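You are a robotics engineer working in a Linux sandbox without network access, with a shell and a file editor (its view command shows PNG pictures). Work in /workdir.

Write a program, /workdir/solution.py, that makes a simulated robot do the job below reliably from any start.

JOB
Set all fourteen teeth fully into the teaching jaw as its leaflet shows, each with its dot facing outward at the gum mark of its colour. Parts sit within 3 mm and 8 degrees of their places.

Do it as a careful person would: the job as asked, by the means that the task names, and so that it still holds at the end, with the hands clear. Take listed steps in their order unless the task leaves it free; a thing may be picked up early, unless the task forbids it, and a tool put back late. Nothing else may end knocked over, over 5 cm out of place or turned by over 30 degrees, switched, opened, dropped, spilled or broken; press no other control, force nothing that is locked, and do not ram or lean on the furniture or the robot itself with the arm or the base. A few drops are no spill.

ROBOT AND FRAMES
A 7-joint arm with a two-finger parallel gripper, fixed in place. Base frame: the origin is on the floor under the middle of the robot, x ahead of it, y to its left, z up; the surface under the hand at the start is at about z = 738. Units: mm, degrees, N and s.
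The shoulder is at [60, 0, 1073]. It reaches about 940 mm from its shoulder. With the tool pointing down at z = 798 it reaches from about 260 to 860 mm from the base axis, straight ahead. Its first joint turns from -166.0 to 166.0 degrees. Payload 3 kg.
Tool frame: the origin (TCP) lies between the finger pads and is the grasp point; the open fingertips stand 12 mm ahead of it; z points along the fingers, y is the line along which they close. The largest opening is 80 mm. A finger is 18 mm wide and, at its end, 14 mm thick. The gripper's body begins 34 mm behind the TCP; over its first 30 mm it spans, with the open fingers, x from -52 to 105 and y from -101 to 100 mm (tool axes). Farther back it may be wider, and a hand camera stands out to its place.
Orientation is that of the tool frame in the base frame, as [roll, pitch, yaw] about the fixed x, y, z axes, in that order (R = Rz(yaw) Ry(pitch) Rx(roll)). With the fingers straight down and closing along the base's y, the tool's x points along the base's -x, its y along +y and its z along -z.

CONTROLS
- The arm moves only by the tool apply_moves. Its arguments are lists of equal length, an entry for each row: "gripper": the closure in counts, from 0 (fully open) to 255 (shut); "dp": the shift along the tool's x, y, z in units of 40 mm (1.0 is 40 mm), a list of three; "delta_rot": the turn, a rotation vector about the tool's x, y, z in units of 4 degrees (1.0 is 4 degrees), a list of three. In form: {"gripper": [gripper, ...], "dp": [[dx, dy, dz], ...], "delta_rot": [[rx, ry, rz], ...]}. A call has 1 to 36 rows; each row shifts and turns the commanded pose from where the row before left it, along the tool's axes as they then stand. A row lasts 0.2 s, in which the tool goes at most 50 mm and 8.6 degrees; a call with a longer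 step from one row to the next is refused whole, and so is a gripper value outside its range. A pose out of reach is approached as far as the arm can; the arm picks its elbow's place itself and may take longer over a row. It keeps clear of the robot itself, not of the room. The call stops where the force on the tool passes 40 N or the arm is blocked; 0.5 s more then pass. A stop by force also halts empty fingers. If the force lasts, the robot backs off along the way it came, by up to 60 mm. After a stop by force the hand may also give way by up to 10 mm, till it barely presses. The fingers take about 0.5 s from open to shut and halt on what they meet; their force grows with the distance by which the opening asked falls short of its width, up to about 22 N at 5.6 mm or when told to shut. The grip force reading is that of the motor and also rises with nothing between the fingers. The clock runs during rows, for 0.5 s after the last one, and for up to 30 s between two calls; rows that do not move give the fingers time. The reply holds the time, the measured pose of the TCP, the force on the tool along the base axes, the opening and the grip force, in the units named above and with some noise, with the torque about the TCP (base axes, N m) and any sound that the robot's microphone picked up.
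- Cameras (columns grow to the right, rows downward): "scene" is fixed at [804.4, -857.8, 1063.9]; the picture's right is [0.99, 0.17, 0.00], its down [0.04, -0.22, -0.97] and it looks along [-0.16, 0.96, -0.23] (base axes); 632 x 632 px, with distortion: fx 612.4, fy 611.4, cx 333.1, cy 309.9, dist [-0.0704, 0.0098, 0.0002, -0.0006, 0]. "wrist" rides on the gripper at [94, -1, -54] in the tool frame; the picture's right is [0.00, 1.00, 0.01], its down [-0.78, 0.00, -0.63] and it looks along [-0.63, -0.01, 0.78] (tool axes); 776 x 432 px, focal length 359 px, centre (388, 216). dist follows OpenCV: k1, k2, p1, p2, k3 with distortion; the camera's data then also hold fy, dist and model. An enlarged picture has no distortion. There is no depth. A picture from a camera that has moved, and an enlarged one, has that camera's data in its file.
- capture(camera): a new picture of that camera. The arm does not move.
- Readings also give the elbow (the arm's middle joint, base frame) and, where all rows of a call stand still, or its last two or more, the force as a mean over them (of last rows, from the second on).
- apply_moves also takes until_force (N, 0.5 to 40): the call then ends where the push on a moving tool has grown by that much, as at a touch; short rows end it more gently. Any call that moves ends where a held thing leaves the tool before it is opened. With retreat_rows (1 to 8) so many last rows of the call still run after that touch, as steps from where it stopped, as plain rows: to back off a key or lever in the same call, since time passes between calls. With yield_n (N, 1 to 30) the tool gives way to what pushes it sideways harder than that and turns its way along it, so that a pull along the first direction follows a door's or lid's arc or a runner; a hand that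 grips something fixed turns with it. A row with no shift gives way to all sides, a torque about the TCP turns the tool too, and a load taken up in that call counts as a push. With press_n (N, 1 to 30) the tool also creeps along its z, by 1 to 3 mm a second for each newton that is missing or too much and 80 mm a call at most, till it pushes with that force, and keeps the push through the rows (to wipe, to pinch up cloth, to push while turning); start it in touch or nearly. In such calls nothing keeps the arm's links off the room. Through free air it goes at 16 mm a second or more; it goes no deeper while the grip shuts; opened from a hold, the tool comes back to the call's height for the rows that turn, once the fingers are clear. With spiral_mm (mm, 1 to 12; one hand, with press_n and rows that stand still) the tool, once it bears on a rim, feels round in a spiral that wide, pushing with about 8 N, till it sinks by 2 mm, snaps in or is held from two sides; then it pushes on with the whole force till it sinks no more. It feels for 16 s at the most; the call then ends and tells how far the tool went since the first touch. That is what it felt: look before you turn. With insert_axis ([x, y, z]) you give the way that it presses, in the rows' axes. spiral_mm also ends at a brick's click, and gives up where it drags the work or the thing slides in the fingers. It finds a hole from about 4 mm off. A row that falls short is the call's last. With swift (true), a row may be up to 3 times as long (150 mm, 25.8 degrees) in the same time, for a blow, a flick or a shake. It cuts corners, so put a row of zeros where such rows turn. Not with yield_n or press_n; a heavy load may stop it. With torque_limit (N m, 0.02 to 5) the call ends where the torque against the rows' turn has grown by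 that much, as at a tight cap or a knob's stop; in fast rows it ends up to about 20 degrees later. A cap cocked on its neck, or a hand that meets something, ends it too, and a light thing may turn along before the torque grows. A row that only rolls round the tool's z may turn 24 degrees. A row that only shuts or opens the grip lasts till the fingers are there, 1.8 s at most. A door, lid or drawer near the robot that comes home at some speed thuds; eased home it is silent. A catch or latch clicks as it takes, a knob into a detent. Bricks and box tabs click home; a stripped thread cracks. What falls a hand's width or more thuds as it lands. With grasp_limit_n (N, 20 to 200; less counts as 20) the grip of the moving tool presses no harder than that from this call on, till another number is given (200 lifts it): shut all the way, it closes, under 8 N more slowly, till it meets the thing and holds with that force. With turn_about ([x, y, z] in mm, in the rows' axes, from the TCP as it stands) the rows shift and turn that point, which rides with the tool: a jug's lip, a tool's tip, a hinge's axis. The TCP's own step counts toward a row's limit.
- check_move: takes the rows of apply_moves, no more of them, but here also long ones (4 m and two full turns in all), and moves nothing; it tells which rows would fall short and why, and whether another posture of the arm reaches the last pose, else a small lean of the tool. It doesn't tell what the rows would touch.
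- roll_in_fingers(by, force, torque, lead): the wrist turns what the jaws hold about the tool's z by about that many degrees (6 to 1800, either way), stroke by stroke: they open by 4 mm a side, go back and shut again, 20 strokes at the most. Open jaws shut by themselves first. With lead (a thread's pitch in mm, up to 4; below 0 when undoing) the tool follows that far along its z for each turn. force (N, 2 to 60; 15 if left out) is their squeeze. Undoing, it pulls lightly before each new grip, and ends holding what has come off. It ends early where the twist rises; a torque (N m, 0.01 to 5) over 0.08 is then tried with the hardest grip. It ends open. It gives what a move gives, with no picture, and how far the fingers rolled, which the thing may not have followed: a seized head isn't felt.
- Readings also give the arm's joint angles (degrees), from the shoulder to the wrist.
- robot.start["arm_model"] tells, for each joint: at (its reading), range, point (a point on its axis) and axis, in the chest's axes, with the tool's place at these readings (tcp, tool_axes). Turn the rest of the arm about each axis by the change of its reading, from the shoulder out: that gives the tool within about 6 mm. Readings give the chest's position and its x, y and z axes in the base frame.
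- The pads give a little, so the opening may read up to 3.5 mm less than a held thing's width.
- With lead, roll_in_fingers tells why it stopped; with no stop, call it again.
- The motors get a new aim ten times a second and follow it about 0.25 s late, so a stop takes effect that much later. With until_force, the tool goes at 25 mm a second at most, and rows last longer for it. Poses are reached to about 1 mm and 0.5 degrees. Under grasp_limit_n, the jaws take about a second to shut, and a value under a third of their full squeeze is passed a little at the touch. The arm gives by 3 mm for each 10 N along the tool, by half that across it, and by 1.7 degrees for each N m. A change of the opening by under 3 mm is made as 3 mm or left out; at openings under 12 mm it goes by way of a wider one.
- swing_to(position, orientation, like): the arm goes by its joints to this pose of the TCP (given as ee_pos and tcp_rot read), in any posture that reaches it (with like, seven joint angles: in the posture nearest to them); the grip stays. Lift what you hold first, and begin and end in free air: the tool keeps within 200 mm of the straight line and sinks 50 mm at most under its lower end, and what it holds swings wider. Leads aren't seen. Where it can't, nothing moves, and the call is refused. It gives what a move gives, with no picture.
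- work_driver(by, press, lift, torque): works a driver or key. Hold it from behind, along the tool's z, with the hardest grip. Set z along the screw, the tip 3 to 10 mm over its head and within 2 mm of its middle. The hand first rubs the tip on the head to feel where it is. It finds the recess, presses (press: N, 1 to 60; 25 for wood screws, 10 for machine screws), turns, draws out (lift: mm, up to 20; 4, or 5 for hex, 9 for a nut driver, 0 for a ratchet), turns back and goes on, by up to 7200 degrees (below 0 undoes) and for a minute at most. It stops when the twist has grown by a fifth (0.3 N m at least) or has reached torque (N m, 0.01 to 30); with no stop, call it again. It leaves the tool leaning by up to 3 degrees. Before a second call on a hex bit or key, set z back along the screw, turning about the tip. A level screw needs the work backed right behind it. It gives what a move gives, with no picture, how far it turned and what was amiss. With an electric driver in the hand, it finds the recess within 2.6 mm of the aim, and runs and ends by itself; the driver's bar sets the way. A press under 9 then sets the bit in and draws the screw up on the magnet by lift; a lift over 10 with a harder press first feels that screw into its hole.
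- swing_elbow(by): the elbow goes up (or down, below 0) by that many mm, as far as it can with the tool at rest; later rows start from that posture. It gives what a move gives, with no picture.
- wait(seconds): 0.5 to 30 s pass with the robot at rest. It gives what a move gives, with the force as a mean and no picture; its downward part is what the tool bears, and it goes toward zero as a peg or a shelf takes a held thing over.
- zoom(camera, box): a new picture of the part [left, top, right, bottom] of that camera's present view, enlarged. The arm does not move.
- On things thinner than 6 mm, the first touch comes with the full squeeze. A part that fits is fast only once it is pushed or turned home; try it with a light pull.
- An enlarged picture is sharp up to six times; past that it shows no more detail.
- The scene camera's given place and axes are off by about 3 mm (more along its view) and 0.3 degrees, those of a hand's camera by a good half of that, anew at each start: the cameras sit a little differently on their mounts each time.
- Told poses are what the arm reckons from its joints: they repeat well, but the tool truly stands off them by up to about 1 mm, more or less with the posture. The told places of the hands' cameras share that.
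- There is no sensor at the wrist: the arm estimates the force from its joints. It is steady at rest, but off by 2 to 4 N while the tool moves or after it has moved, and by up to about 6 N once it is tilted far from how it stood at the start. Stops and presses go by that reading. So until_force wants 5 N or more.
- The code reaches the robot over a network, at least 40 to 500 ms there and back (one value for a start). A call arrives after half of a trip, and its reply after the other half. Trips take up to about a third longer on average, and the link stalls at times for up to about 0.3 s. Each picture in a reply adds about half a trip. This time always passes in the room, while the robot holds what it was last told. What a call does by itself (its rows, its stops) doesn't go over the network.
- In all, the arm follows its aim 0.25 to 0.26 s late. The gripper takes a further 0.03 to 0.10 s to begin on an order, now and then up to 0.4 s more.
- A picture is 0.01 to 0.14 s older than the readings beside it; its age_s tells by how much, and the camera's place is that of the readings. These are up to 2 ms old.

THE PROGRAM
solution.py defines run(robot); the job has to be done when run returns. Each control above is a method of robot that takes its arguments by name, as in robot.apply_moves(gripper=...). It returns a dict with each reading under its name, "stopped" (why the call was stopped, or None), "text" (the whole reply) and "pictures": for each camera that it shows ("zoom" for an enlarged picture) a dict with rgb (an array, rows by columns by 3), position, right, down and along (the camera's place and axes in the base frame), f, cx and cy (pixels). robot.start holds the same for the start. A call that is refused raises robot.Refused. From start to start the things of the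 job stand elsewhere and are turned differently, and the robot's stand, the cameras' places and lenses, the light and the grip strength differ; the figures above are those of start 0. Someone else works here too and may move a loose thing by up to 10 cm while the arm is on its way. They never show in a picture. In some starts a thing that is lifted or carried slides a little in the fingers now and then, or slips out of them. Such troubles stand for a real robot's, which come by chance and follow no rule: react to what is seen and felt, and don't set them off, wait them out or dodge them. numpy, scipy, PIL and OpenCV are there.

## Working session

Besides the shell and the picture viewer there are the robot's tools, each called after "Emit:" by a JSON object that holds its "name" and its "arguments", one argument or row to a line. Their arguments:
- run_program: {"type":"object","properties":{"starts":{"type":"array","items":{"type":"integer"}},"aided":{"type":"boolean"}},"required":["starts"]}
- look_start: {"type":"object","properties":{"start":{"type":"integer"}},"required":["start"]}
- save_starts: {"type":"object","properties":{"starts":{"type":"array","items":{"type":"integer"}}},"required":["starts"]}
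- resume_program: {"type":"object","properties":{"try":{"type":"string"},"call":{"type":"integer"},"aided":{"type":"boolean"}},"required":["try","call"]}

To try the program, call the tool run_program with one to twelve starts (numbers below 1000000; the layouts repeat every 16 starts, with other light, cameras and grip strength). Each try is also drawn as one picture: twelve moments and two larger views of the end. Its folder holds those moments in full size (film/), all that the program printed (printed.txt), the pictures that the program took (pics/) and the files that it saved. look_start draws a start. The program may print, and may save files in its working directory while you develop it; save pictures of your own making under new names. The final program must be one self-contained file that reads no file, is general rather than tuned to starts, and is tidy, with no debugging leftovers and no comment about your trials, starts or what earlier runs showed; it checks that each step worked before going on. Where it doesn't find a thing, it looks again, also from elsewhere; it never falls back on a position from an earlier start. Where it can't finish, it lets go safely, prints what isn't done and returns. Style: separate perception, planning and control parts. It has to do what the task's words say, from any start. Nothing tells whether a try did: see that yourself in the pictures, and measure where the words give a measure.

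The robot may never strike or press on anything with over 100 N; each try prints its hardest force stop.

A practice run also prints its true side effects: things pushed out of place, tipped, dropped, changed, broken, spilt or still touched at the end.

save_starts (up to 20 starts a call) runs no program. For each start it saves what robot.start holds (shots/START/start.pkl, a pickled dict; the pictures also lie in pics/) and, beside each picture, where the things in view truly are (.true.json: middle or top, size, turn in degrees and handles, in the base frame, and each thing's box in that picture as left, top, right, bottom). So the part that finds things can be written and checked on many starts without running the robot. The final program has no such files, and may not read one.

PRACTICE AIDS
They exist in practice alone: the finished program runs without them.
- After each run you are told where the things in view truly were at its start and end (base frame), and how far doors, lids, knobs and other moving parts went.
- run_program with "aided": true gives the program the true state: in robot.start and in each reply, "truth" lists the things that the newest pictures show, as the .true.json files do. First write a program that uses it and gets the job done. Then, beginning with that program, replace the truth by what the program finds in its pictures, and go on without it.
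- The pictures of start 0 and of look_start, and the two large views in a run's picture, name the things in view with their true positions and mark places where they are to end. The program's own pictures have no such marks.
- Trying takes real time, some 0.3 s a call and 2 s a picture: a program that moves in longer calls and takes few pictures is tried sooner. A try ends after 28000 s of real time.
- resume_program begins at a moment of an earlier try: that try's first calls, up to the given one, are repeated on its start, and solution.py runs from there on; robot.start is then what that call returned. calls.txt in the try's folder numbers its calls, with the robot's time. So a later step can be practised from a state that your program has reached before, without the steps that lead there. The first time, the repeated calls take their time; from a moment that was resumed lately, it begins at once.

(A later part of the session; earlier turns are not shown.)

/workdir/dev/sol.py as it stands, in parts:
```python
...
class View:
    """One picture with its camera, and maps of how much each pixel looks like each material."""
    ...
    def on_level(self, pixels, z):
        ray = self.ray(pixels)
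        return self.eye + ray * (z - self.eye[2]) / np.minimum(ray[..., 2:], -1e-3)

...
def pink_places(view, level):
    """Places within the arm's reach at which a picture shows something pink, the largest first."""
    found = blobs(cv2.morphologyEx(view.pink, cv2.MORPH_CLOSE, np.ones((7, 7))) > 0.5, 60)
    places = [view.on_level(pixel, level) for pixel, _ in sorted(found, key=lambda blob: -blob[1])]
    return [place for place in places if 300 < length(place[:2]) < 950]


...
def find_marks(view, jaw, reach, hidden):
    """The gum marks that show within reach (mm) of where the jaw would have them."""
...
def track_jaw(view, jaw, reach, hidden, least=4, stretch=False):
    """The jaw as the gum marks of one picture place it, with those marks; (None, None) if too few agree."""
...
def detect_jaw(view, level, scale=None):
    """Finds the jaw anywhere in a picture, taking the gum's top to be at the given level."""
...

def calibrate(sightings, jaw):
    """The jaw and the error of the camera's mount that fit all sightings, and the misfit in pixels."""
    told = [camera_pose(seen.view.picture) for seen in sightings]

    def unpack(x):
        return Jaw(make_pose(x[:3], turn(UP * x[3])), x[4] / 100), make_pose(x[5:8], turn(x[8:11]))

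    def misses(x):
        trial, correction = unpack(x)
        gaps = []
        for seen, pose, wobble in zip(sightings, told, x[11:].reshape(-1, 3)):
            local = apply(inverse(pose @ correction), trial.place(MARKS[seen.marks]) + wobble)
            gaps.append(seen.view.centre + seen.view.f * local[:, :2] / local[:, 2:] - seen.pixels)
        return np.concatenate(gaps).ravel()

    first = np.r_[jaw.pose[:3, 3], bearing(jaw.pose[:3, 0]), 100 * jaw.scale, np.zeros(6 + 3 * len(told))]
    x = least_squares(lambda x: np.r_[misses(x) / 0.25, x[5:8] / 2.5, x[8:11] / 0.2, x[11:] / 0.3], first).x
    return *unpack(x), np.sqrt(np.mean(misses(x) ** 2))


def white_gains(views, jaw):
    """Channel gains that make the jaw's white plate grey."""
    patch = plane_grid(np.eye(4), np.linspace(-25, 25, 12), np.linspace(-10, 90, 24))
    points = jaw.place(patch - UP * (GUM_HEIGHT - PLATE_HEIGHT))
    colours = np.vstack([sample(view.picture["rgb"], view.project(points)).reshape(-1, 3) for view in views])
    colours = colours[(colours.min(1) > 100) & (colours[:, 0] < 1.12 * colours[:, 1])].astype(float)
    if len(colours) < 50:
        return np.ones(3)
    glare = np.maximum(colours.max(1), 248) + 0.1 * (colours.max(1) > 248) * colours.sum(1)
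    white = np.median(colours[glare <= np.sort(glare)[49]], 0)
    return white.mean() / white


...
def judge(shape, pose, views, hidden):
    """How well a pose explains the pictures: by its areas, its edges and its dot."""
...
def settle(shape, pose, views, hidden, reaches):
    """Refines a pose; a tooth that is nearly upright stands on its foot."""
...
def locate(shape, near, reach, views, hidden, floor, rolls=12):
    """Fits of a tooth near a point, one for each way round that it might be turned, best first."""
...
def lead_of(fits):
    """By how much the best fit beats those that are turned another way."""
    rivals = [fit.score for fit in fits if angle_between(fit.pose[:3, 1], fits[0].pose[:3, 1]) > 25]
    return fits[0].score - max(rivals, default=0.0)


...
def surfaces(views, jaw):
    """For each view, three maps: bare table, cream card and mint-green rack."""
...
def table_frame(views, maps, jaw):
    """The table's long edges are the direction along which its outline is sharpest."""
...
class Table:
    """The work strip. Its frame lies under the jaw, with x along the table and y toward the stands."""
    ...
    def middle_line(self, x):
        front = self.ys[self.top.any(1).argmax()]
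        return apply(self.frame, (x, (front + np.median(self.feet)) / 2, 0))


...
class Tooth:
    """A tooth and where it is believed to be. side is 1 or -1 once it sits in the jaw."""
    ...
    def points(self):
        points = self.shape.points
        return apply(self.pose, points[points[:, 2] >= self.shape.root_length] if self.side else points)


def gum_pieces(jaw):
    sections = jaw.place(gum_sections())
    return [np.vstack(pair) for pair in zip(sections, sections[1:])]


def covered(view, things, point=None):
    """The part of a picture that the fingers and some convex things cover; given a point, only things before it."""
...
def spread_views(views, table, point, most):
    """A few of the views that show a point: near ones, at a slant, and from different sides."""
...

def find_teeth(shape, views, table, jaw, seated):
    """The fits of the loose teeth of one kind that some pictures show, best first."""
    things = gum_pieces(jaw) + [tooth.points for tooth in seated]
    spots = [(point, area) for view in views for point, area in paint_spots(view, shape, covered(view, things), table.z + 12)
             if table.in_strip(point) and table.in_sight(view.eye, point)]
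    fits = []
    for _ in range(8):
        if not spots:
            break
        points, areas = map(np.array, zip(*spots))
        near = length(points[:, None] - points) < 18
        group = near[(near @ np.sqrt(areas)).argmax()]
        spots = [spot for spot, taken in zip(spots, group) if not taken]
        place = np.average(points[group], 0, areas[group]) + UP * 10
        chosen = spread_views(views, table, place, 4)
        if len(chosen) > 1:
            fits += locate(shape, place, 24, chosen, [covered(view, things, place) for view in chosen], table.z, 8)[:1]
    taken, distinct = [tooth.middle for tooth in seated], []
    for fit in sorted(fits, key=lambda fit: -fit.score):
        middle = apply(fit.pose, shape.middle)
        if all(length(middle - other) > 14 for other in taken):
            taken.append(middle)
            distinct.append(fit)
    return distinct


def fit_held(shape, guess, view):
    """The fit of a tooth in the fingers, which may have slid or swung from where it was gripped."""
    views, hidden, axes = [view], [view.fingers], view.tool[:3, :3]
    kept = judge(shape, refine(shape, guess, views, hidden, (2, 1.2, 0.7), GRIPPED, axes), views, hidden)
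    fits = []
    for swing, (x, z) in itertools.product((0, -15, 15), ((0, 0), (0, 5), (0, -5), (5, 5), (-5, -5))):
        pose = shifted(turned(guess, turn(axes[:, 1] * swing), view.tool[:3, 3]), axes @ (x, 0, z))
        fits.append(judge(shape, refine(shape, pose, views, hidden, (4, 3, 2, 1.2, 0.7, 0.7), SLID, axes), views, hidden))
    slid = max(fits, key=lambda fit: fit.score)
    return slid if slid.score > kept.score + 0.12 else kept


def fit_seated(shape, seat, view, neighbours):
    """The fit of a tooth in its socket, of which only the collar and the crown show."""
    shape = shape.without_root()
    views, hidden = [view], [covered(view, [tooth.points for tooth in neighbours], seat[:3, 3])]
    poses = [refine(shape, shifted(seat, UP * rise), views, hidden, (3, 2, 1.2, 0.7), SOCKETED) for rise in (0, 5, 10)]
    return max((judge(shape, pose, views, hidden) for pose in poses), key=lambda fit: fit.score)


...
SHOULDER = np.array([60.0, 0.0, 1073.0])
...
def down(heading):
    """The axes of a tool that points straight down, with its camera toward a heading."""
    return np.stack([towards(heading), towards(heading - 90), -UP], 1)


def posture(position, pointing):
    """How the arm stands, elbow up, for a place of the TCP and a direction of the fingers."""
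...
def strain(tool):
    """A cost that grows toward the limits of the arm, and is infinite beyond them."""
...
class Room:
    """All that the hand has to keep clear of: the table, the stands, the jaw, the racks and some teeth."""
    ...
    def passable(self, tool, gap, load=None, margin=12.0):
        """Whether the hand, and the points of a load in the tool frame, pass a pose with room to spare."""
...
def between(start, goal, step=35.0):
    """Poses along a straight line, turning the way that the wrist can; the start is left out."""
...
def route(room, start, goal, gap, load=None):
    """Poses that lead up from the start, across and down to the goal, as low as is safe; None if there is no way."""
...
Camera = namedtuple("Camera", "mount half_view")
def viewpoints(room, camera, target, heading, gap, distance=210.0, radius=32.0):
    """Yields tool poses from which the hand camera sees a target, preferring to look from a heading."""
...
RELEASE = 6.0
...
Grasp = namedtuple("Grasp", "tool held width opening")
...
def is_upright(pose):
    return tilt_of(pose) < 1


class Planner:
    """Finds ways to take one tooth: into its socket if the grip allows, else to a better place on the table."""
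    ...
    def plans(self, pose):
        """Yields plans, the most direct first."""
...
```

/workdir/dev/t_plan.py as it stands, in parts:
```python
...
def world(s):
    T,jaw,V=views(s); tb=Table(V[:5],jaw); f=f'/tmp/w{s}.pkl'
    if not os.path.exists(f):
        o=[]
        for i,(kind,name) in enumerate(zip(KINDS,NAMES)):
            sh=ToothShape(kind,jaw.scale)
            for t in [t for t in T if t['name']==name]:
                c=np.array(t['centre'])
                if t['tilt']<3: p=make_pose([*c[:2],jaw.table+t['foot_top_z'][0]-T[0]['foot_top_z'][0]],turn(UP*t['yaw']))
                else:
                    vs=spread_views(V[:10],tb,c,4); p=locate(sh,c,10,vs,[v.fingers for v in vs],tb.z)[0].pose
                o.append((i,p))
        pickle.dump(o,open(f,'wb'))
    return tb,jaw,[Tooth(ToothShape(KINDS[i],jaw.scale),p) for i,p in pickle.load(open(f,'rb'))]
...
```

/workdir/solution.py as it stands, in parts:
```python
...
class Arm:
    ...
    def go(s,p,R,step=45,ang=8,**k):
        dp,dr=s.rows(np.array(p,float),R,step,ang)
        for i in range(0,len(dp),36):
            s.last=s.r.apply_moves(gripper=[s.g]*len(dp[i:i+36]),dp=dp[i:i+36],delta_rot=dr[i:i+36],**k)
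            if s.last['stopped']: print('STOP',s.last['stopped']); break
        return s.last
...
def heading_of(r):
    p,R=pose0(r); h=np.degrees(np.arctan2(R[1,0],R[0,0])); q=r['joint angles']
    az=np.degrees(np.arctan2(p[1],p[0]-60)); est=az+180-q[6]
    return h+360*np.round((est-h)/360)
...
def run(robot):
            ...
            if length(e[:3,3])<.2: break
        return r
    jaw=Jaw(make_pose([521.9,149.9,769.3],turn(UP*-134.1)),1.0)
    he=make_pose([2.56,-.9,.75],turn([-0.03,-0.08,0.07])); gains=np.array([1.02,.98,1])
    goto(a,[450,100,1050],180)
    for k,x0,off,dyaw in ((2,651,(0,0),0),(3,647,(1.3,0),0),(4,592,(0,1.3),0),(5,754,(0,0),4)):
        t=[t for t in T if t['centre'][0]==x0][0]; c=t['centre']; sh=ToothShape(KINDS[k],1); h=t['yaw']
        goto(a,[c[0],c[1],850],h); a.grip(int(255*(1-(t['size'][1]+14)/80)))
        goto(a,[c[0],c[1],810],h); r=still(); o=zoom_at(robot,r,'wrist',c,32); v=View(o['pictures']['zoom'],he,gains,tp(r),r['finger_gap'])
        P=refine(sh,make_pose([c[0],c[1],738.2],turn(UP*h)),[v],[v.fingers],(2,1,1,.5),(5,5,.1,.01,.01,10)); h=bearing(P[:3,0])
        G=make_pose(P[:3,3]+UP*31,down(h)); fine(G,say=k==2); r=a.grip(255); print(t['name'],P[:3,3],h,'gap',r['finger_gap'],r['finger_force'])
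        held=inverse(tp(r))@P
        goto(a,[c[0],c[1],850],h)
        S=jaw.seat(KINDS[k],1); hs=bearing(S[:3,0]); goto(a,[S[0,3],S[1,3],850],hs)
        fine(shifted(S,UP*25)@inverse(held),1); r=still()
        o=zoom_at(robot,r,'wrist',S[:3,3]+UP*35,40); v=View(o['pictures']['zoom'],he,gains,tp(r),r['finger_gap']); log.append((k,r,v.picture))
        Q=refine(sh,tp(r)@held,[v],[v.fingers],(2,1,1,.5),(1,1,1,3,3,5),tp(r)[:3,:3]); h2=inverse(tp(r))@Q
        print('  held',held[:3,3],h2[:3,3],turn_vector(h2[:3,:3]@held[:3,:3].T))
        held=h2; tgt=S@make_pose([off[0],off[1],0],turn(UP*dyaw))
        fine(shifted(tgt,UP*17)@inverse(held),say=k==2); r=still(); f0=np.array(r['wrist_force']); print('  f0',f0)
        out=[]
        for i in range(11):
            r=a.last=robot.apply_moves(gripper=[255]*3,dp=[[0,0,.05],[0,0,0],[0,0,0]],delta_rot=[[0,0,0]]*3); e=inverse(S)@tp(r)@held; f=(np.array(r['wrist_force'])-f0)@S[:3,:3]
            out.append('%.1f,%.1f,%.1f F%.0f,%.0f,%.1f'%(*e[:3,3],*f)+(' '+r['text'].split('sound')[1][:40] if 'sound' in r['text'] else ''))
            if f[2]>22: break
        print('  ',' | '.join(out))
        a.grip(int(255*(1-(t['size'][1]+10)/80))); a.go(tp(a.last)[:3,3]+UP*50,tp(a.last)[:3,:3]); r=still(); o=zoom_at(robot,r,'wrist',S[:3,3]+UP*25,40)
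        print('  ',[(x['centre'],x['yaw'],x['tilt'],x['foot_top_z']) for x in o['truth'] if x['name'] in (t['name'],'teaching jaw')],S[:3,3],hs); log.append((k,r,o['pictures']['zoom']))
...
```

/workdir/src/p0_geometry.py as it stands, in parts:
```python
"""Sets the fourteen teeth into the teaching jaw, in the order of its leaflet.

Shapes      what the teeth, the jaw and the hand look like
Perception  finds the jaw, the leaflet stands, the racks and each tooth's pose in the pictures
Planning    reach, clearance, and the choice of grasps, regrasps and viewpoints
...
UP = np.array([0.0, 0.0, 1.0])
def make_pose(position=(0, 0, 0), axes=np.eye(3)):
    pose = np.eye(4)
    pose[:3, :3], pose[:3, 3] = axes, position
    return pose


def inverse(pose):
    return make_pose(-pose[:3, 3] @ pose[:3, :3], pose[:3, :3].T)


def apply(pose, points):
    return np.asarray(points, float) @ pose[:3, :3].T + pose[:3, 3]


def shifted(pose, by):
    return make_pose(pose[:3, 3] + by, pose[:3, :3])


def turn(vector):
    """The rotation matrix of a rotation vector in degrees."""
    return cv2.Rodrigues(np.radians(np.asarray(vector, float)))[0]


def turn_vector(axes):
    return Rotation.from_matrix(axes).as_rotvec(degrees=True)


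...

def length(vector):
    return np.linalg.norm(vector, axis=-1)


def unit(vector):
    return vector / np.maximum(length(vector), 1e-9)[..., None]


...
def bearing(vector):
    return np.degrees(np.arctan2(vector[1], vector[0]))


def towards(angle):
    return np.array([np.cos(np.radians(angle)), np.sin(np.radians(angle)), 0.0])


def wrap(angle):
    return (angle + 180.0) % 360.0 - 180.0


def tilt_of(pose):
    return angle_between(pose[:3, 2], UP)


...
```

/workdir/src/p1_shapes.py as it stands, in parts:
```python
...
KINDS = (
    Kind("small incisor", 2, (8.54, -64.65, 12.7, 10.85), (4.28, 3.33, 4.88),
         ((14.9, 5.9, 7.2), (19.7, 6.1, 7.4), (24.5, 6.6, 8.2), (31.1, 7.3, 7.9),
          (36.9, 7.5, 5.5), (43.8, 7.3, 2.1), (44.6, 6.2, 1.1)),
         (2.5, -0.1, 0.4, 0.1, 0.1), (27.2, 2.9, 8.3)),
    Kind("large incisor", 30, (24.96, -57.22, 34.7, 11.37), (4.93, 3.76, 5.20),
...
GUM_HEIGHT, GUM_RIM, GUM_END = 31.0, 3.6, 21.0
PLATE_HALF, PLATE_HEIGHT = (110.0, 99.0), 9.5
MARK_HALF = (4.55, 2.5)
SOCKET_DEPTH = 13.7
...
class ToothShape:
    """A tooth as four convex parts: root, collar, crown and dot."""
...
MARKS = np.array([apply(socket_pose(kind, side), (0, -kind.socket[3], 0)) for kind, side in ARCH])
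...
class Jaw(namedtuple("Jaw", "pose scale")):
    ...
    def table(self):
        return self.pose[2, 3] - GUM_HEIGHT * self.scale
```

```bash
cd /workdir
cat > src/p9_control.py <<'E'
# =============================================================================================
# Control: the arm and its camera
# =============================================================================================


class Setback(Exception):
    """A step did not work out."""


class Arm:
    def __init__(self, robot):
        self.robot, self.reading, self.closure = robot, robot.start, 0
        self.lens = View(robot.start["pictures"]["wrist"])
        self.camera = Camera(inverse(self.pose) @ self.lens.pose, self.lens.size / 2 / self.lens.f)
        self.correction, self.gains = np.eye(4), np.ones(3)

    @property
    def pose(self):
        return make_pose(self.reading["ee_pos"], Rotation.from_euler("xyz", self.reading["tcp_rot"], degrees=True).as_matrix())

    @property
    def gap(self):
        return self.reading["finger_gap"]

    def _rows(self, poses):
        steps = [inverse(a) @ b for a, b in zip([self.pose] + poses, poses)]
        return dict(gripper=[self.closure] * len(steps), dp=[(step[:3, 3] / 40).tolist() for step in steps],
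                    delta_rot=[(turn_vector(step[:3, :3]) / 4).tolist() for step in steps])

    def follow(self, poses, **options):
        """Moves through poses and lets the arm settle; False if it was stopped."""
        poses = poses + poses[-1:] * 2
        while poses:
            poses = [pose for a, b in zip([self.pose] + poses, poses) for pose in even_steps(a, b, 45, 8.3)]
            self.reading = self.robot.apply_moves(**self._rows(poses[:36]), **options)
            if self.reading["stopped"]:
                return False
            poses = poses[36:]
        return True

    def slide(self, goal, step=20.0, **options):
        return self.follow(even_steps(self.pose, goal, step, 4), **options)

    def press(self, force, rows, **options):
        """Pushes straight down."""
        axis = (-self.pose[2, :3]).tolist()
        self.reading = self.robot.apply_moves(**self._rows([self.pose] * rows), press_n=force, insert_axis=axis, **options)

    def aim_gap(self, gap):
        """Sets the opening that the fingers take in the next move."""
        self.closure = int(np.clip(round(255 * (1 - gap / 80)), 0, 255))

    def set_gap(self, gap):
        self.aim_gap(gap)
        self.follow([self.pose] * 2)

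    def reaches(self, poses):
        chosen = np.unique(np.linspace(0, len(poses) - 1, 18).round().astype(int))
        verdict = self.robot.check_move(**self._rows([poses[index] for index in chosen]))
        return "row" not in str(verdict.get("would fall short"))

    def raise_elbow(self):
        """Brings an elbow that has drifted aside back up."""
        aside = np.cross(UP, unit((posture(self.pose[:3, 3], self.pose[:3, 2]).wrist - SHOULDER) * (1, 1, 0)))
        if abs((self.reading["elbow"] - SHOULDER) @ aside) > 110:
            self.reading = self.robot.swing_elbow(by=200)

    def view_of(self, picture, tool, gap):
        return View(picture, self.correction, self.gains, tool, gap)

    def look(self, point=None, half=None):
        """A picture from the hand camera: all that it sees, or enlarged to half mm around a point."""
        middle = extent = self.lens.size / 2
        if point is not None:
            x, y, z = apply(inverse(self.pose @ self.camera.mount @ self.correction), point)
            extent = extent * np.clip(half * self.lens.f / z / extent[1], 1 / 6, 1)
            middle = np.clip(middle + self.lens.f * np.array([x, y]) / z, extent, self.lens.size - extent)
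        box = np.clip([middle - extent, middle + extent], 0, self.lens.size).ravel().tolist()
        return self.view_of(self.robot.zoom(camera="wrist", box=box)["pictures"]["zoom"], self.pose, self.gap)


# =============================================================================================
# Control: looking around
# =============================================================================================

TOLD_SURFACE = 738.0
CLEAR_HEIGHT = 305.0


class Scout:
    """Moves the camera about, and keeps what is known of the table, the jaw and the teeth."""

    def __init__(self, arm):
        self.arm = arm
        self.jaw = self.table = self.shapes = None
        self.teeth = []
        self.surveys = 0

    def room(self, without=None):
        return Room(self.table, self.jaw, [tooth for tooth in self.teeth if tooth is not without])

    def seated(self, kind=None):
        return [tooth for tooth in self.teeth if tooth.side and kind in (None, tooth.kind)]

    def loose(self, kind=None):
        return [tooth for tooth in self.teeth if not tooth.side and kind in (None, tooth.kind)]

    def travel(self, poses):
        if not self.arm.follow(poses):
            raise Setback(f"the arm was stopped on its way: {self.arm.reading['stopped']}")

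    def _look_from_above(self, point, heading, surface):
        """A view from a height that clears the stands, wherever they are."""
        radius = np.clip(length(point[:2]), 380, 740)
        goal = make_pose(radius * towards(bearing(point)) + UP * (surface + CLEAR_HEIGHT), down(heading))
        risen = shifted(self.arm.pose, UP * max(goal[2, 3] - self.arm.pose[2, 3], 0))
        self.travel([risen] + between(risen, goal))
        return self.arm.look()

    def look_from(self, tools, point=None, half=None):
        """A view from the first of some tool poses that the arm can get to, or None."""
        room = self.room()
        for tool in itertools.islice(tools, 8):
            way = route(room, self.arm.pose, tool, 80)
            if way and self.arm.reaches(way):
                self.arm.aim_gap(80)
                self.travel(way)
                return self.arm.look(point, half)
        return None

    def look_at(self, point, heading, half=None, distance=210.0):
        others = Room(self.table, self.jaw, [tooth for tooth in self.teeth if length(tooth.middle - point) > 5])
        return self.look_from(viewpoints(others, self.arm.camera, point, heading, 80, distance), point if half else None, half)

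    def _first_sight(self, scene):
        """Looks where the scene camera shows something pink, then all around, till it sees the jaw."""
        level = TOLD_SURFACE + GUM_HEIGHT
        around = [620 * towards(bearing(self.arm.pose[:3, 3]) + swing) for swing in (0, 30, 60, -30, -60, 90, -90)]
        for place in pink_places(scene, level)[:2] + around:
            view = self._look_from_above(place - 130 * towards(bearing(place)), bearing(place) + 180, TOLD_SURFACE)
            jaw = detect_jaw(view, level)
            if jaw is not None:
                return view, jaw
        raise Setback("the teaching jaw is nowhere to be seen")

    def _calibrate(self, views):
        """Fits the jaw and the camera's mount to some views, and returns these corrected."""
        sightings = []
        for view in views:
            jaw, seen = track_jaw(view, self.jaw, 22, view.fingers, 6, stretch=True)
            if jaw is not None:
                sightings.append(track_jaw(view, jaw, 2, view.fingers, 6, stretch=True)[1] or seen)
        if len(sightings) < 2:
            raise Setback("the jaw is not where it was first seen")
        jaw, correction, misfit = calibrate(sightings, self.jaw)
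        if misfit > 1.0:
            raise Setback("the views of the jaw disagree")
        self.jaw, self.arm.correction = jaw, correction
        return [self.arm.view_of(view.picture, view.tool, view.gap) for view in views]

    def explore(self, scene):
        """Finds the jaw, maps the table from above, and calibrates the camera on closer views of the jaw."""
        first, self.jaw = self._first_sight(scene)
        self.arm.gains = white_gains([first, self.arm.look(self.jaw.place(PLATE_MIDDLE), 20)], self.jaw)
        views = [self.arm.view_of(first.picture, first.tool, first.gap)]
        frame = table_frame(views, surfaces(views, self.jaw), self.jaw)
        front = bearing(-frame[:3, 1])
        views += [self._look_from_above(apply(frame, (x, -110, 0)), front, self.jaw.table) for x in (170, 380, -170, -380)]
        views = self._calibrate(views)
        self.table = Table(views, self.jaw)
        close = [self.look_from(jaw_viewpoints(self.room(), self.arm.camera, front + swing, pitch))
                 for swing, pitch in ((-90, -20), (-90, 30), (0, 0), (90, 30), (90, -20))]
        self.table = Table(self._calibrate(views + [view for view in close if view])[:len(views)], self.jaw)
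        self.shapes = {kind: ToothShape(kind, self.jaw.scale) for kind in KINDS}

    def _update_teeth(self, views):
        """Takes the loose teeth that these views show; known teeth that are out of their sight stay."""
        teeth = self.seated()
        for kind, shape in self.shapes.items():
            fits = find_teeth(shape, views, self.table, self.jaw, self.seated())
            found = [Tooth(shape, fit.pose) for fit in fits if fit.cover > 0.25 and fit.score > 0.55]
            found += [tooth for tooth in self.loose(kind) if len(spread_views(views, self.table, tooth.middle, 3)) < 3
                      and all(length(tooth.middle - other.middle) > 30 for other in found)]
            teeth += found[:2 - len(self.seated(kind))]
        self.teeth = teeth

    def survey(self):
        """Looks along the whole table both ways, each time from somewhat other places."""
        along, offset = bearing(self.table.frame[:3, 0]), (0, 70, -70)[self.surveys % 3]
        swing = (25, 5, 50, -15)[self.surveys % 4]
        self.surveys += 1
        stations = [(x + offset, along + 180 + swing) for x in (-360, -180, 0, 180, 360)]
        stations += [(x + offset, along - swing) for x in (360, 180, 0, -180, -360)]
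        views = [self.look_at(self.table.middle_line(x) + UP * 20, heading, distance=290) for x, heading in stations]
        self._update_teeth([view for view in views if view])

    def survey_around(self, point):
        front = bearing(-self.table.frame[:3, 1])
        point = np.r_[point[:2], self.table.z + 20]
        views = [self.look_at(point, front + swing, distance=290) for swing in (-75, 0, 75)]
        self._update_teeth([view for view in views if view])

    def hidden_from(self, view, tooth):
        others = [other.points for other in self.teeth if other is not tooth]
        return covered(view, gum_pieces(self.jaw) + others, tooth.middle)

    def inspect(self, tooth):
        """Looks at a tooth from several sides till its pose is certain; returns the views, or None if it isn't there."""
        views = []
        for _ in range(5):
            facing = bearing(-tooth.pose[:3, 1]) if tilt_of(tooth.pose) < 20 else bearing(tooth.pose[:3, 2]) + 120
            taken = [bearing(view.eye - tooth.middle) for view in views]
            heading = min((facing + swing for swing in (0, 60, -60, 120, -120, 180)), key=lambda heading: (
                abs(wrap(heading - facing)) + sum(5 * max(55 - abs(wrap(heading - other)), 0) for other in taken)))
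            view = self.look_at(tooth.middle, heading, half=44)
            if view is None:
                return None
            views.append(view)
            hidden = [self.hidden_from(view, tooth) for view in views]
            fits = locate(tooth.shape, tooth.middle, 15, views, hidden, self.table.z)
            if not fits or judge(tooth.shape, fits[0].pose, views[-1:], hidden[-1:]).cover < 0.3:
                return None
            tooth.pose = fits[0].pose
            if len(views) > 1 and (lead_of(fits) > 0.1 or not is_upright(tooth.pose)):
                break
        return views

    def jaw_in(self, view, also=()):
        """The jaw as one view places it, or None if its marks aren't about where they were."""
        seen = find_marks(view, self.jaw, 4, covered(view, [tooth.points for tooth in self.teeth] + list(also)))
        offsets = view.on_level(seen.pixels, self.jaw.pose[2, 3]) - self.jaw.place(MARKS[seen.marks])
        if not len(offsets) or np.median(length(offsets)) > 2.5:
            return None
        return Jaw(shifted(self.jaw.pose, np.median(offsets, 0)), self.jaw.scale)

    def move_jaw(self, jaw):
        self.jaw = jaw
        for tooth in self.seated():
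            tooth.pose = jaw.seat(tooth.kind, tooth.side)


# =============================================================================================
# Control: the job
# =============================================================================================


class Fitter:
    """Takes the teeth to their sockets."""

    def __init__(self, arm, scout):
        self.arm, self.scout = arm, scout

    def _plan(self, tooth, avoid=None):
        """The first plan that the arm can follow, with the way to its grasp; (None, None) if there is none."""
        room = self.scout.room(without=tooth)
        for plan in Planner(room, tooth.shape, avoid).plans(tooth.pose):
            grasp = plan.grasp
            approach = route(self.scout.room(), self.arm.pose, hover_over(grasp.tool, tooth.points), grasp.opening)
            carry = route(room, grasp.tool, plan.goal @ inverse(grasp.held), grasp.width, apply(grasp.held, tooth.shape.points))
            if approach and carry and self.arm.reaches(approach + [grasp.tool]):
                return plan, approach
        return None, None

    def _pick(self, tooth, grasp, approach, views):
        """Takes a tooth, after a last look at it, and returns the grasp as it came out."""
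        arm = self.arm
        arm.aim_gap(80)
        self.scout.travel(approach)
        views = views + [arm.look(tooth.middle, 36)]
        hidden = [self.scout.hidden_from(view, tooth) for view in views]
        pose = settle(tooth.shape, tooth.pose, views, hidden, (2, 1.2, 0.7))
        if judge(tooth.shape, pose, views[-1:], hidden[-1:]).cover < 0.3:
            raise Setback("the tooth has been moved")
        tool = pose @ inverse(tooth.pose) @ grasp.tool
        tooth.pose = pose
        arm.set_gap(grasp.opening)
        if not arm.slide(tool, until_force=12):
            raise Setback("the fingers met something")
        before = arm.pose
        arm.set_gap(0)
        if abs(arm.gap + 1.2 - grasp.width) > 4:
            raise Setback("the fingers did not close on the tooth")
        held = inverse(before) @ tool @ grasp.held
        return Grasp(arm.pose, shifted(held, (0, grasp.held[1, 3] - held[1, 3], 0)), arm.gap + 1.2, grasp.opening)

    def _carry(self, tooth, grasp, goal):
        """Brings a held tooth to a pose, and returns the grasp as it is seen there."""
        arm = self.arm
        way = route(self.scout.room(without=tooth), arm.pose, goal @ inverse(grasp.held), grasp.width,
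                    apply(grasp.held, tooth.shape.points))
        if way is None:
            raise Setback("there is no free way")
        self.scout.travel(way)
        tooth.pose = arm.pose @ grasp.held
        fit = fit_held(tooth.shape, tooth.pose, arm.look(apply(tooth.pose, UP * tooth.shape.root_length), 30))
        if arm.gap < 4 or fit.cover < 0.3:
            raise Setback("the tooth has slipped")
        tooth.pose = fit.pose
        return grasp._replace(tool=arm.pose, held=inverse(arm.pose) @ fit.pose)

    def _let_go(self, opening):
        self.arm.set_gap(opening)
        self.arm.slide(shifted(self.arm.pose, UP * 48))

    def _set_down(self, tooth, grasp, goal):
        grasp = self._carry(tooth, grasp, shifted(goal, UP * 15))
        self.arm.slide(shifted(goal, UP * 5) @ inverse(grasp.held), until_force=12)
        self.arm.slide(shifted(goal, -UP) @ inverse(grasp.held), 1.5, until_force=8)
        self._let_go(grasp.opening)
        tooth.pose = goal

    def _insert(self, tooth, grasp, side):
        arm, scout, shape = self.arm, self.scout, tooth.shape
        seat = scout.jaw.seat(tooth.kind, side)
        grasp = self._carry(tooth, grasp, shifted(seat, UP * 52 * shape.scale))
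        jaw = scout.jaw_in(arm.look())
        if jaw is None:
            raise Setback("the jaw has been moved")
        seat = jaw.seat(tooth.kind, side)
        home, depth = seat @ inverse(grasp.held), SOCKET_DEPTH * shape.scale
        arm.slide(shifted(home, UP * 48 * shape.scale))
        arm.slide(shifted(home, UP * (depth + 3)), until_force=10)
        arm.slide(shifted(home, -UP * 1.5), 2.0, until_force=14)
        if arm.pose[2, 3] - home[2, 3] > depth - 4:
            arm.press(12, 10, spiral_mm=4)
        elif arm.pose[2, 3] - home[2, 3] > 1.5:
            arm.press(15, 10, yield_n=3)
        self._let_go(grasp.width + RELEASE)
        fit = fit_seated(shape, seat, arm.look(apply(seat, UP * 30 * shape.scale), 34), scout.seated())
        tooth.pose = fit.pose
        if fit.cover < 0.3 or fit.pose[2, 3] - seat[2, 3] > 2.2:
            raise Setback("the tooth is not home")
        tooth.pose, tooth.side = seat, side

    def _advance(self, tooth):
        """Takes a tooth one step on: into its socket, or to a place from where it can go there."""
        views = self.scout.inspect(tooth)
        if views is None:
            raise Setback("the tooth is not where it was")
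        plan, approach = self._plan(tooth)
        if plan is None:
            raise Setback("there is no way to take the tooth")
        grasp = self._pick(tooth, plan.grasp, approach, views)
        if plan.side:
            self._insert(tooth, grasp, plan.side)
        else:
            self._set_down(tooth, grasp, plan.goal)

    def fit_pair(self, kind):
        for _ in range(8):
            if len(self.scout.seated(kind)) == 2:
                break
            if not self.scout.loose(kind):
                self.scout.survey()
                continue
            tooth = min(self.scout.loose(kind), key=lambda tooth: length(tooth.middle - self.arm.pose[:3, 3]) + 10 * tilt_of(tooth.pose))
            try:
                self._advance(tooth)
            except Setback as setback:
                print(f"{kind.name}: {setback}")
                self._let_go(self.arm.gap + RELEASE)
                self.scout.survey_around(tooth.middle)


def run(robot):
    arm = Arm(robot)
    scout = Scout(arm)
    fitter = Fitter(arm, scout)
    scout.explore(View(robot.start["pictures"]["scene"]))
    scout.survey()
    for kind in KINDS:
        fitter.fit_pair(kind)
    scout.look_at(scout.jaw.pose[:3, 3], bearing(-scout.table.frame[:3, 1]), distance=290)
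E
python - <<'E'
p='/workdir/src/p0_geometry.py'; s=open(p).read()
s=s.replace('''def length(vector):''','''def even_steps(start, goal, shift, angle):
    """Poses that lead straight from a start to a goal, in steps no longer than given."""
    way, swing = goal[:3, 3] - start[:3, 3], turn_vector(start[:3, :3].T @ goal[:3, :3])
    count = int(np.ceil(max(length(way) / shift, length(swing) / angle, 1)))
    return [make_pose(start[:3, 3] + t * way, start[:3, :3] @ turn(t * swing)) for t in np.arange(1, count + 1) / count]


def length(vector):''')
open(p,'w').write(s)
p='/workdir/src/p1_shapes.py'; s=open(p).read()
s=s.replace("MARK_HALF =","PLATE_MIDDLE = (0.0, 50.0, PLATE_HEIGHT - GUM_HEIGHT)\nMARK_HALF =")
open(p,'w').write(s)
p='/workdir/src/p7_room.py'; s=open(p).read()
s+='''def jaw_viewpoints(room, camera, heading, pitch):
    """Yields tool poses of one orientation in which the camera aims at the jaw, the nearest first."""
    axes = down(heading) @ turn((0, pitch, 0))
    for distance in range(190, 400, 30):
        tool = make_pose(room.jaw.pose[:3, 3] - axes @ apply(camera.mount, UP * distance), axes)
        if tool[2, 3] > room.table.z + 115 and strain(tool) < np.inf and room.passable(tool, 80, margin=30):
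            yield tool


def hover_over(tool, points):
    """A tool pose raised till the fingertips are above some points."""
    return shifted(tool, UP * max(points[:, 2].max() + 27 - tool[2, 3], 25))


'''
open(p,'w').write(s)
E
cat > dev/hook.py <<'E'


# ---- development hook ----
import pickle as _pickle, time as _time, traceback as _tb, sys as _sys
_run = run
_NAMES = {k.name + ' tooth': k for k in KINDS}
_L = []
def _log(*a):
    _L.append(' '.join(str(x) for x in a))
    if _ECHO: _print(_L[-1])
_ECHO = False
_print = print
def print(*a):
    _log('!!', *a); _print('#%d' % len(_R.calls), *a)
def _f(v, n=1): return '[' + ' '.join(('%.' + str(n) + 'f') % x for x in np.ravel(v)) + ']'
class _Spy:
    def __init__(s, robot):
        s.r = robot; s.start = robot.start; s.Refused = robot.Refused; s.calls = []; s.truth = robot.start.get('truth', []); s.t = 0
    def __getattr__(s, name):
        def call(**k):
            t0 = _time.time()
            try: r = getattr(s.r, name)(**k)
            except s.Refused as e:
                s.calls.append((name, k, str(e))); _log('#%d REFUSED' % len(s.calls), name, e); raise
            s.t += _time.time() - t0
            c = dict(r)
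            if r.get('pictures'):
                c['pictures'] = {n: dict(p, rgb=cv2.imencode('.png', p['rgb'])[1]) for n, p in r['pictures'].items()}
                s.truth = r.get('truth', [])
            else: c.pop('truth', None)
            s.calls.append((name, k, c))
            opts = {a: b for a, b in k.items() if a not in ('gripper', 'dp', 'delta_rot', 'insert_axis')}
            if name == 'check_move':
                if 'row' in str(r.get('would fall short')): _log('#%d check' % len(s.calls), r['text'][:200])
            elif name != 'zoom' and (r.get('stopped') or 'press_n' in k or name != 'apply_moves' or set(r) - _KEYS):
                _log('#%d' % len(s.calls), name, opts, 'stopped:', r.get('stopped'), _f(r.get('ee_pos', [])), 'F', _f(r.get('wrist_force', [])), 'gap', r.get('finger_gap'), {a: r[a] for a in set(r) - _KEYS})
            return r
        return call
_KEYS = {'clock', 'ee_pos', 'tcp_rot', 'wrist_force', 'ft_torque', 'finger_gap', 'finger_force', 'joint angles', 'elbow', 'chest position', 'chest axes', 'stopped', 'text', 'pictures', 'truth', 'mean force'}
def _true(shape, pose):
    m = apply(pose, shape.middle); c = [t for t in _R.truth if _NAMES.get(t['name']) is shape.kind]
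    o = '%s t%.0f y%.0f' % (_f(m), tilt_of(pose), bearing(pose[:3, 0]))
    if not c: return o
    t = min(c, key=lambda t: length(m - t['centre']))
    return o + ' ERR%s t%d y%+.0f' % (_f(m - t['centre']), t['tilt'], wrap(bearing(pose[:3, 0]) - t['yaw']))
def _fit(f): return 's%.2f c%.2f d%+.1f' % (f.score, f.cover, f.dot)
def _after(owner, name, report):
    g = globals(); f = g[name] if owner is None else getattr(owner, name)
    def w(*a, **k):
        r = f(*a, **k)
        t = report(r, *a, **k)
        if t: _log('#%d' % len(_R.calls), name, t)
        return r
    if owner is None: g[name] = w
    else: setattr(owner, name, w)
def _plan(r, self, t, *a, **k):
    plan = r[0]
    if plan is None: return t.kind.name + ' NONE'
    g = plan.grasp; c = apply(inverse(g.held), (0, 0, 3)); tool = plan.goal @ inverse(g.held)
    return '%s h%.0f phi%.0f pitch%+.0f w%.1f open+%.0f -> %s tilt%.0f toolpitch%+.0f' % (t.kind.name, c[2] / t.shape.scale, bearing(np.abs(g.held[1, :2])), np.degrees(np.arcsin(g.tool[2, 0])), g.width, g.opening - g.width, plan.side or _f(plan.goal[:2, 3], 0), tilt_of(plan.goal), np.degrees(np.arcsin(tool[2, 0])))
def _delta(shape, a, b, axes): return 'foot%s mid%s rot%s' % (_f((b - a)[:3, 3] @ axes), _f((apply(b, shape.middle) - apply(a, shape.middle)) @ axes), _f(turn_vector(b[:3, :3] @ a[:3, :3].T) @ axes))
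def _jawtrue(j):
    t = [t for t in _R.truth if t['name'] == 'teaching jaw']
    return ' true %s %s %s' % (t[0]['centre'][:2], t[0]['foot_top_z'], t[0]['yaw']) if t else ''
_after(None, 'calibrate', lambda r, s, j: 'n%d jaw %s yaw %.1f s%.4f table %.1f corr %s %s rms %.2f' % (len(s), _f(r[0].pose[:3, 3]), bearing(r[0].pose[:3, 0]), r[0].scale, r[0].table, _f(r[1][:3, 3]), _f(turn_vector(r[1][:3, :3]), 2), r[2]) + _jawtrue(r[0]))
_after(None, 'white_gains', lambda r, *a: _f(r, 2))
_after(None, 'find_teeth', lambda r, sh, *a: sh.kind.name + ' ' + ' | '.join('%s t%.0f %s' % (_f(apply(f.pose, sh.middle), 0), tilt_of(f.pose), _fit(f)) for f in r))
_after(None, 'locate', lambda r, sh, near, reach, v, *a: reach < 20 and ('n%d %s lead %.2f %s' % (len(v), _fit(r[0]), lead_of(r), _true(sh, r[0].pose)) if r else 'nothing'))
_after(None, 'fit_held', lambda r, sh, g, v: '%s %s gap %.1f %s' % (_fit(r), _delta(sh, g, r.pose, v.tool[:3, :3]), v.gap, _true(sh, r.pose)))
_after(None, 'fit_seated', lambda r, sh, g, v, n: '%s %s %s' % (_fit(r), _delta(sh, g, r.pose, g[:3, :3]), _true(sh, r.pose)))
_after(Scout, 'jaw_in', lambda r, s, v, *a: 'None' if r is None else _f((r.pose - s.jaw.pose)[:3, 3] @ v.tool[:3, :3], 2))
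_after(Fitter, '_plan', _plan)
_after(Arm, 'slide', lambda r, s, g, step=20, **k: k and '%s err %s F %s' % (r, _f((s.pose - g)[:3, 3]), _f(s.reading['wrist_force'])))
def run(robot):
    global _R
    _R = _Spy(robot); t0 = _time.time()
    try: _run(_R)
    except Exception: _log(_tb.format_exc()); _print(_tb.format_exc()[-700:])
    finally:
        _print('calls %d pics %d real %.0f robot %.0f' % (len(_R.calls), sum(c[0] == 'zoom' for c in _R.calls), _time.time() - t0, _R.t))
        if not _ECHO:
            open('log.txt', 'w').write('\n'.join(_L) + '\n'); _pickle.dump((robot.start, _R.calls), open('calls.pkl', 'wb'))
E
cat > build.sh <<'E'
#!/bin/bash
cd /workdir; cat src/p*.py > dev/sol.py; cat dev/sol.py dev/hook.py > dev/solh.py
[ "$1" = dev ] && cp dev/solh.py solution.py
[ "$1" = final ] && cp dev/sol.py solution.py
python -c "import sys; sys.path.insert(0,'/workdir/dev'); import solh"
E
./build.sh dev
```

```text
(no output)
```

Emit:
{"name": "run_program", "arguments": {
  "starts": [4],
  "aided": true
}}

```text
start 4: the program ran to its end; ended at 832 s after 478 calls; force stops 0; side effects: none; picture: runs/009_start4/film.png
truly, at the start (base frame, mm): teaching jaw middle [526.0, 317.0, 765.0], turned -32.0 degrees; small incisor tooth middle [199.0, 590.0, 773.0], turned 179.0 degrees; small incisor tooth middle [235.0, 555.0, 779.0], turned 165.0 degrees; large incisor tooth middle [224.0, 514.0, 779.0], turned 78.0 degrees; large incisor tooth middle [662.0, 109.0, 779.0], turned -93.0 degrees; canine tooth middle [631.0, 133.0, 781.0], turned 79.0 degrees; canine tooth middle [438.0, 499.0, 781.0], turned -39.0 degrees; small premolar tooth middle [592.0, 105.0, 772.0], turned 6.0 degrees; small premolar tooth middle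 [240.0, 422.0, 772.0], turned -121.0 degrees; large premolar tooth middle [325.0, 361.0, 771.0], turned 0.0 degrees; large premolar tooth middle [713.0, 254.0, 771.0], turned 3.0 degrees; large molar tooth middle [172.0, 525.0, 770.0], turned -164.0 degrees; large molar tooth middle [687.0, -2.0, 770.0], turned 27.0 degrees; small molar tooth middle [399.0, 521.0, 776.0], turned -140.0 degrees; small molar tooth middle [761.0, 14.0, 776.0], turned -166.0 degrees; tooth rack middle [329.0, 506.0, 757.0], turned 143.0 degrees
truly, at the end (base frame, mm): teaching jaw middle [526.0, 317.0, 765.0], turned -32.0 degrees; small incisor tooth middle [480.0, 261.0, 792.0], turned -49.0 degrees; small incisor tooth middle [496.0, 251.0, 792.0], turned -21.0 degrees; large incisor tooth middle [468.0, 278.0, 792.0], turned -66.0 degrees; large incisor tooth middle [516.0, 248.0, 792.0], turned 2.0 degrees; canine tooth middle [537.0, 252.0, 794.0], turned 19.0 degrees; canine tooth middle [463.0, 299.0, 794.0], turned -86.0 degrees; small premolar tooth middle [559.0, 262.0, 791.0], turned 28.0 degrees; small premolar tooth middle [462.0, 323.0, 791.0], turned -94.0 degrees; large premolar tooth middle [580.0, 276.0, 790.0], turned 37.0 degrees; large premolar tooth middle [466.0, 348.0, 790.0], turned -102.0 degrees; large molar tooth middle [474.0, 378.0, 789.0], turned -110.0 degrees; large molar tooth middle [604.0, 296.0, 789.0], turned 45.0 degrees; small molar tooth middle [628.0, 323.0, 788.0], turned 51.0 degrees; small molar tooth middle [552.0, 515.0, 764.0], turned -146.0 degrees; tooth rack middle [329.0, 506.0, 757.0], turned 143.0 degrees
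#380 small molar: the tooth is not home
#394 small molar: the tooth is not where it was
#408 small molar: the tooth is not where it was
#422 small molar: the tooth is not where it was
#436 small molar: the tooth is not where it was
#450 small molar: the tooth is not where it was
#464 small molar: the tooth is not where it was
calls 478 pics 137 real 712 robot 669
```

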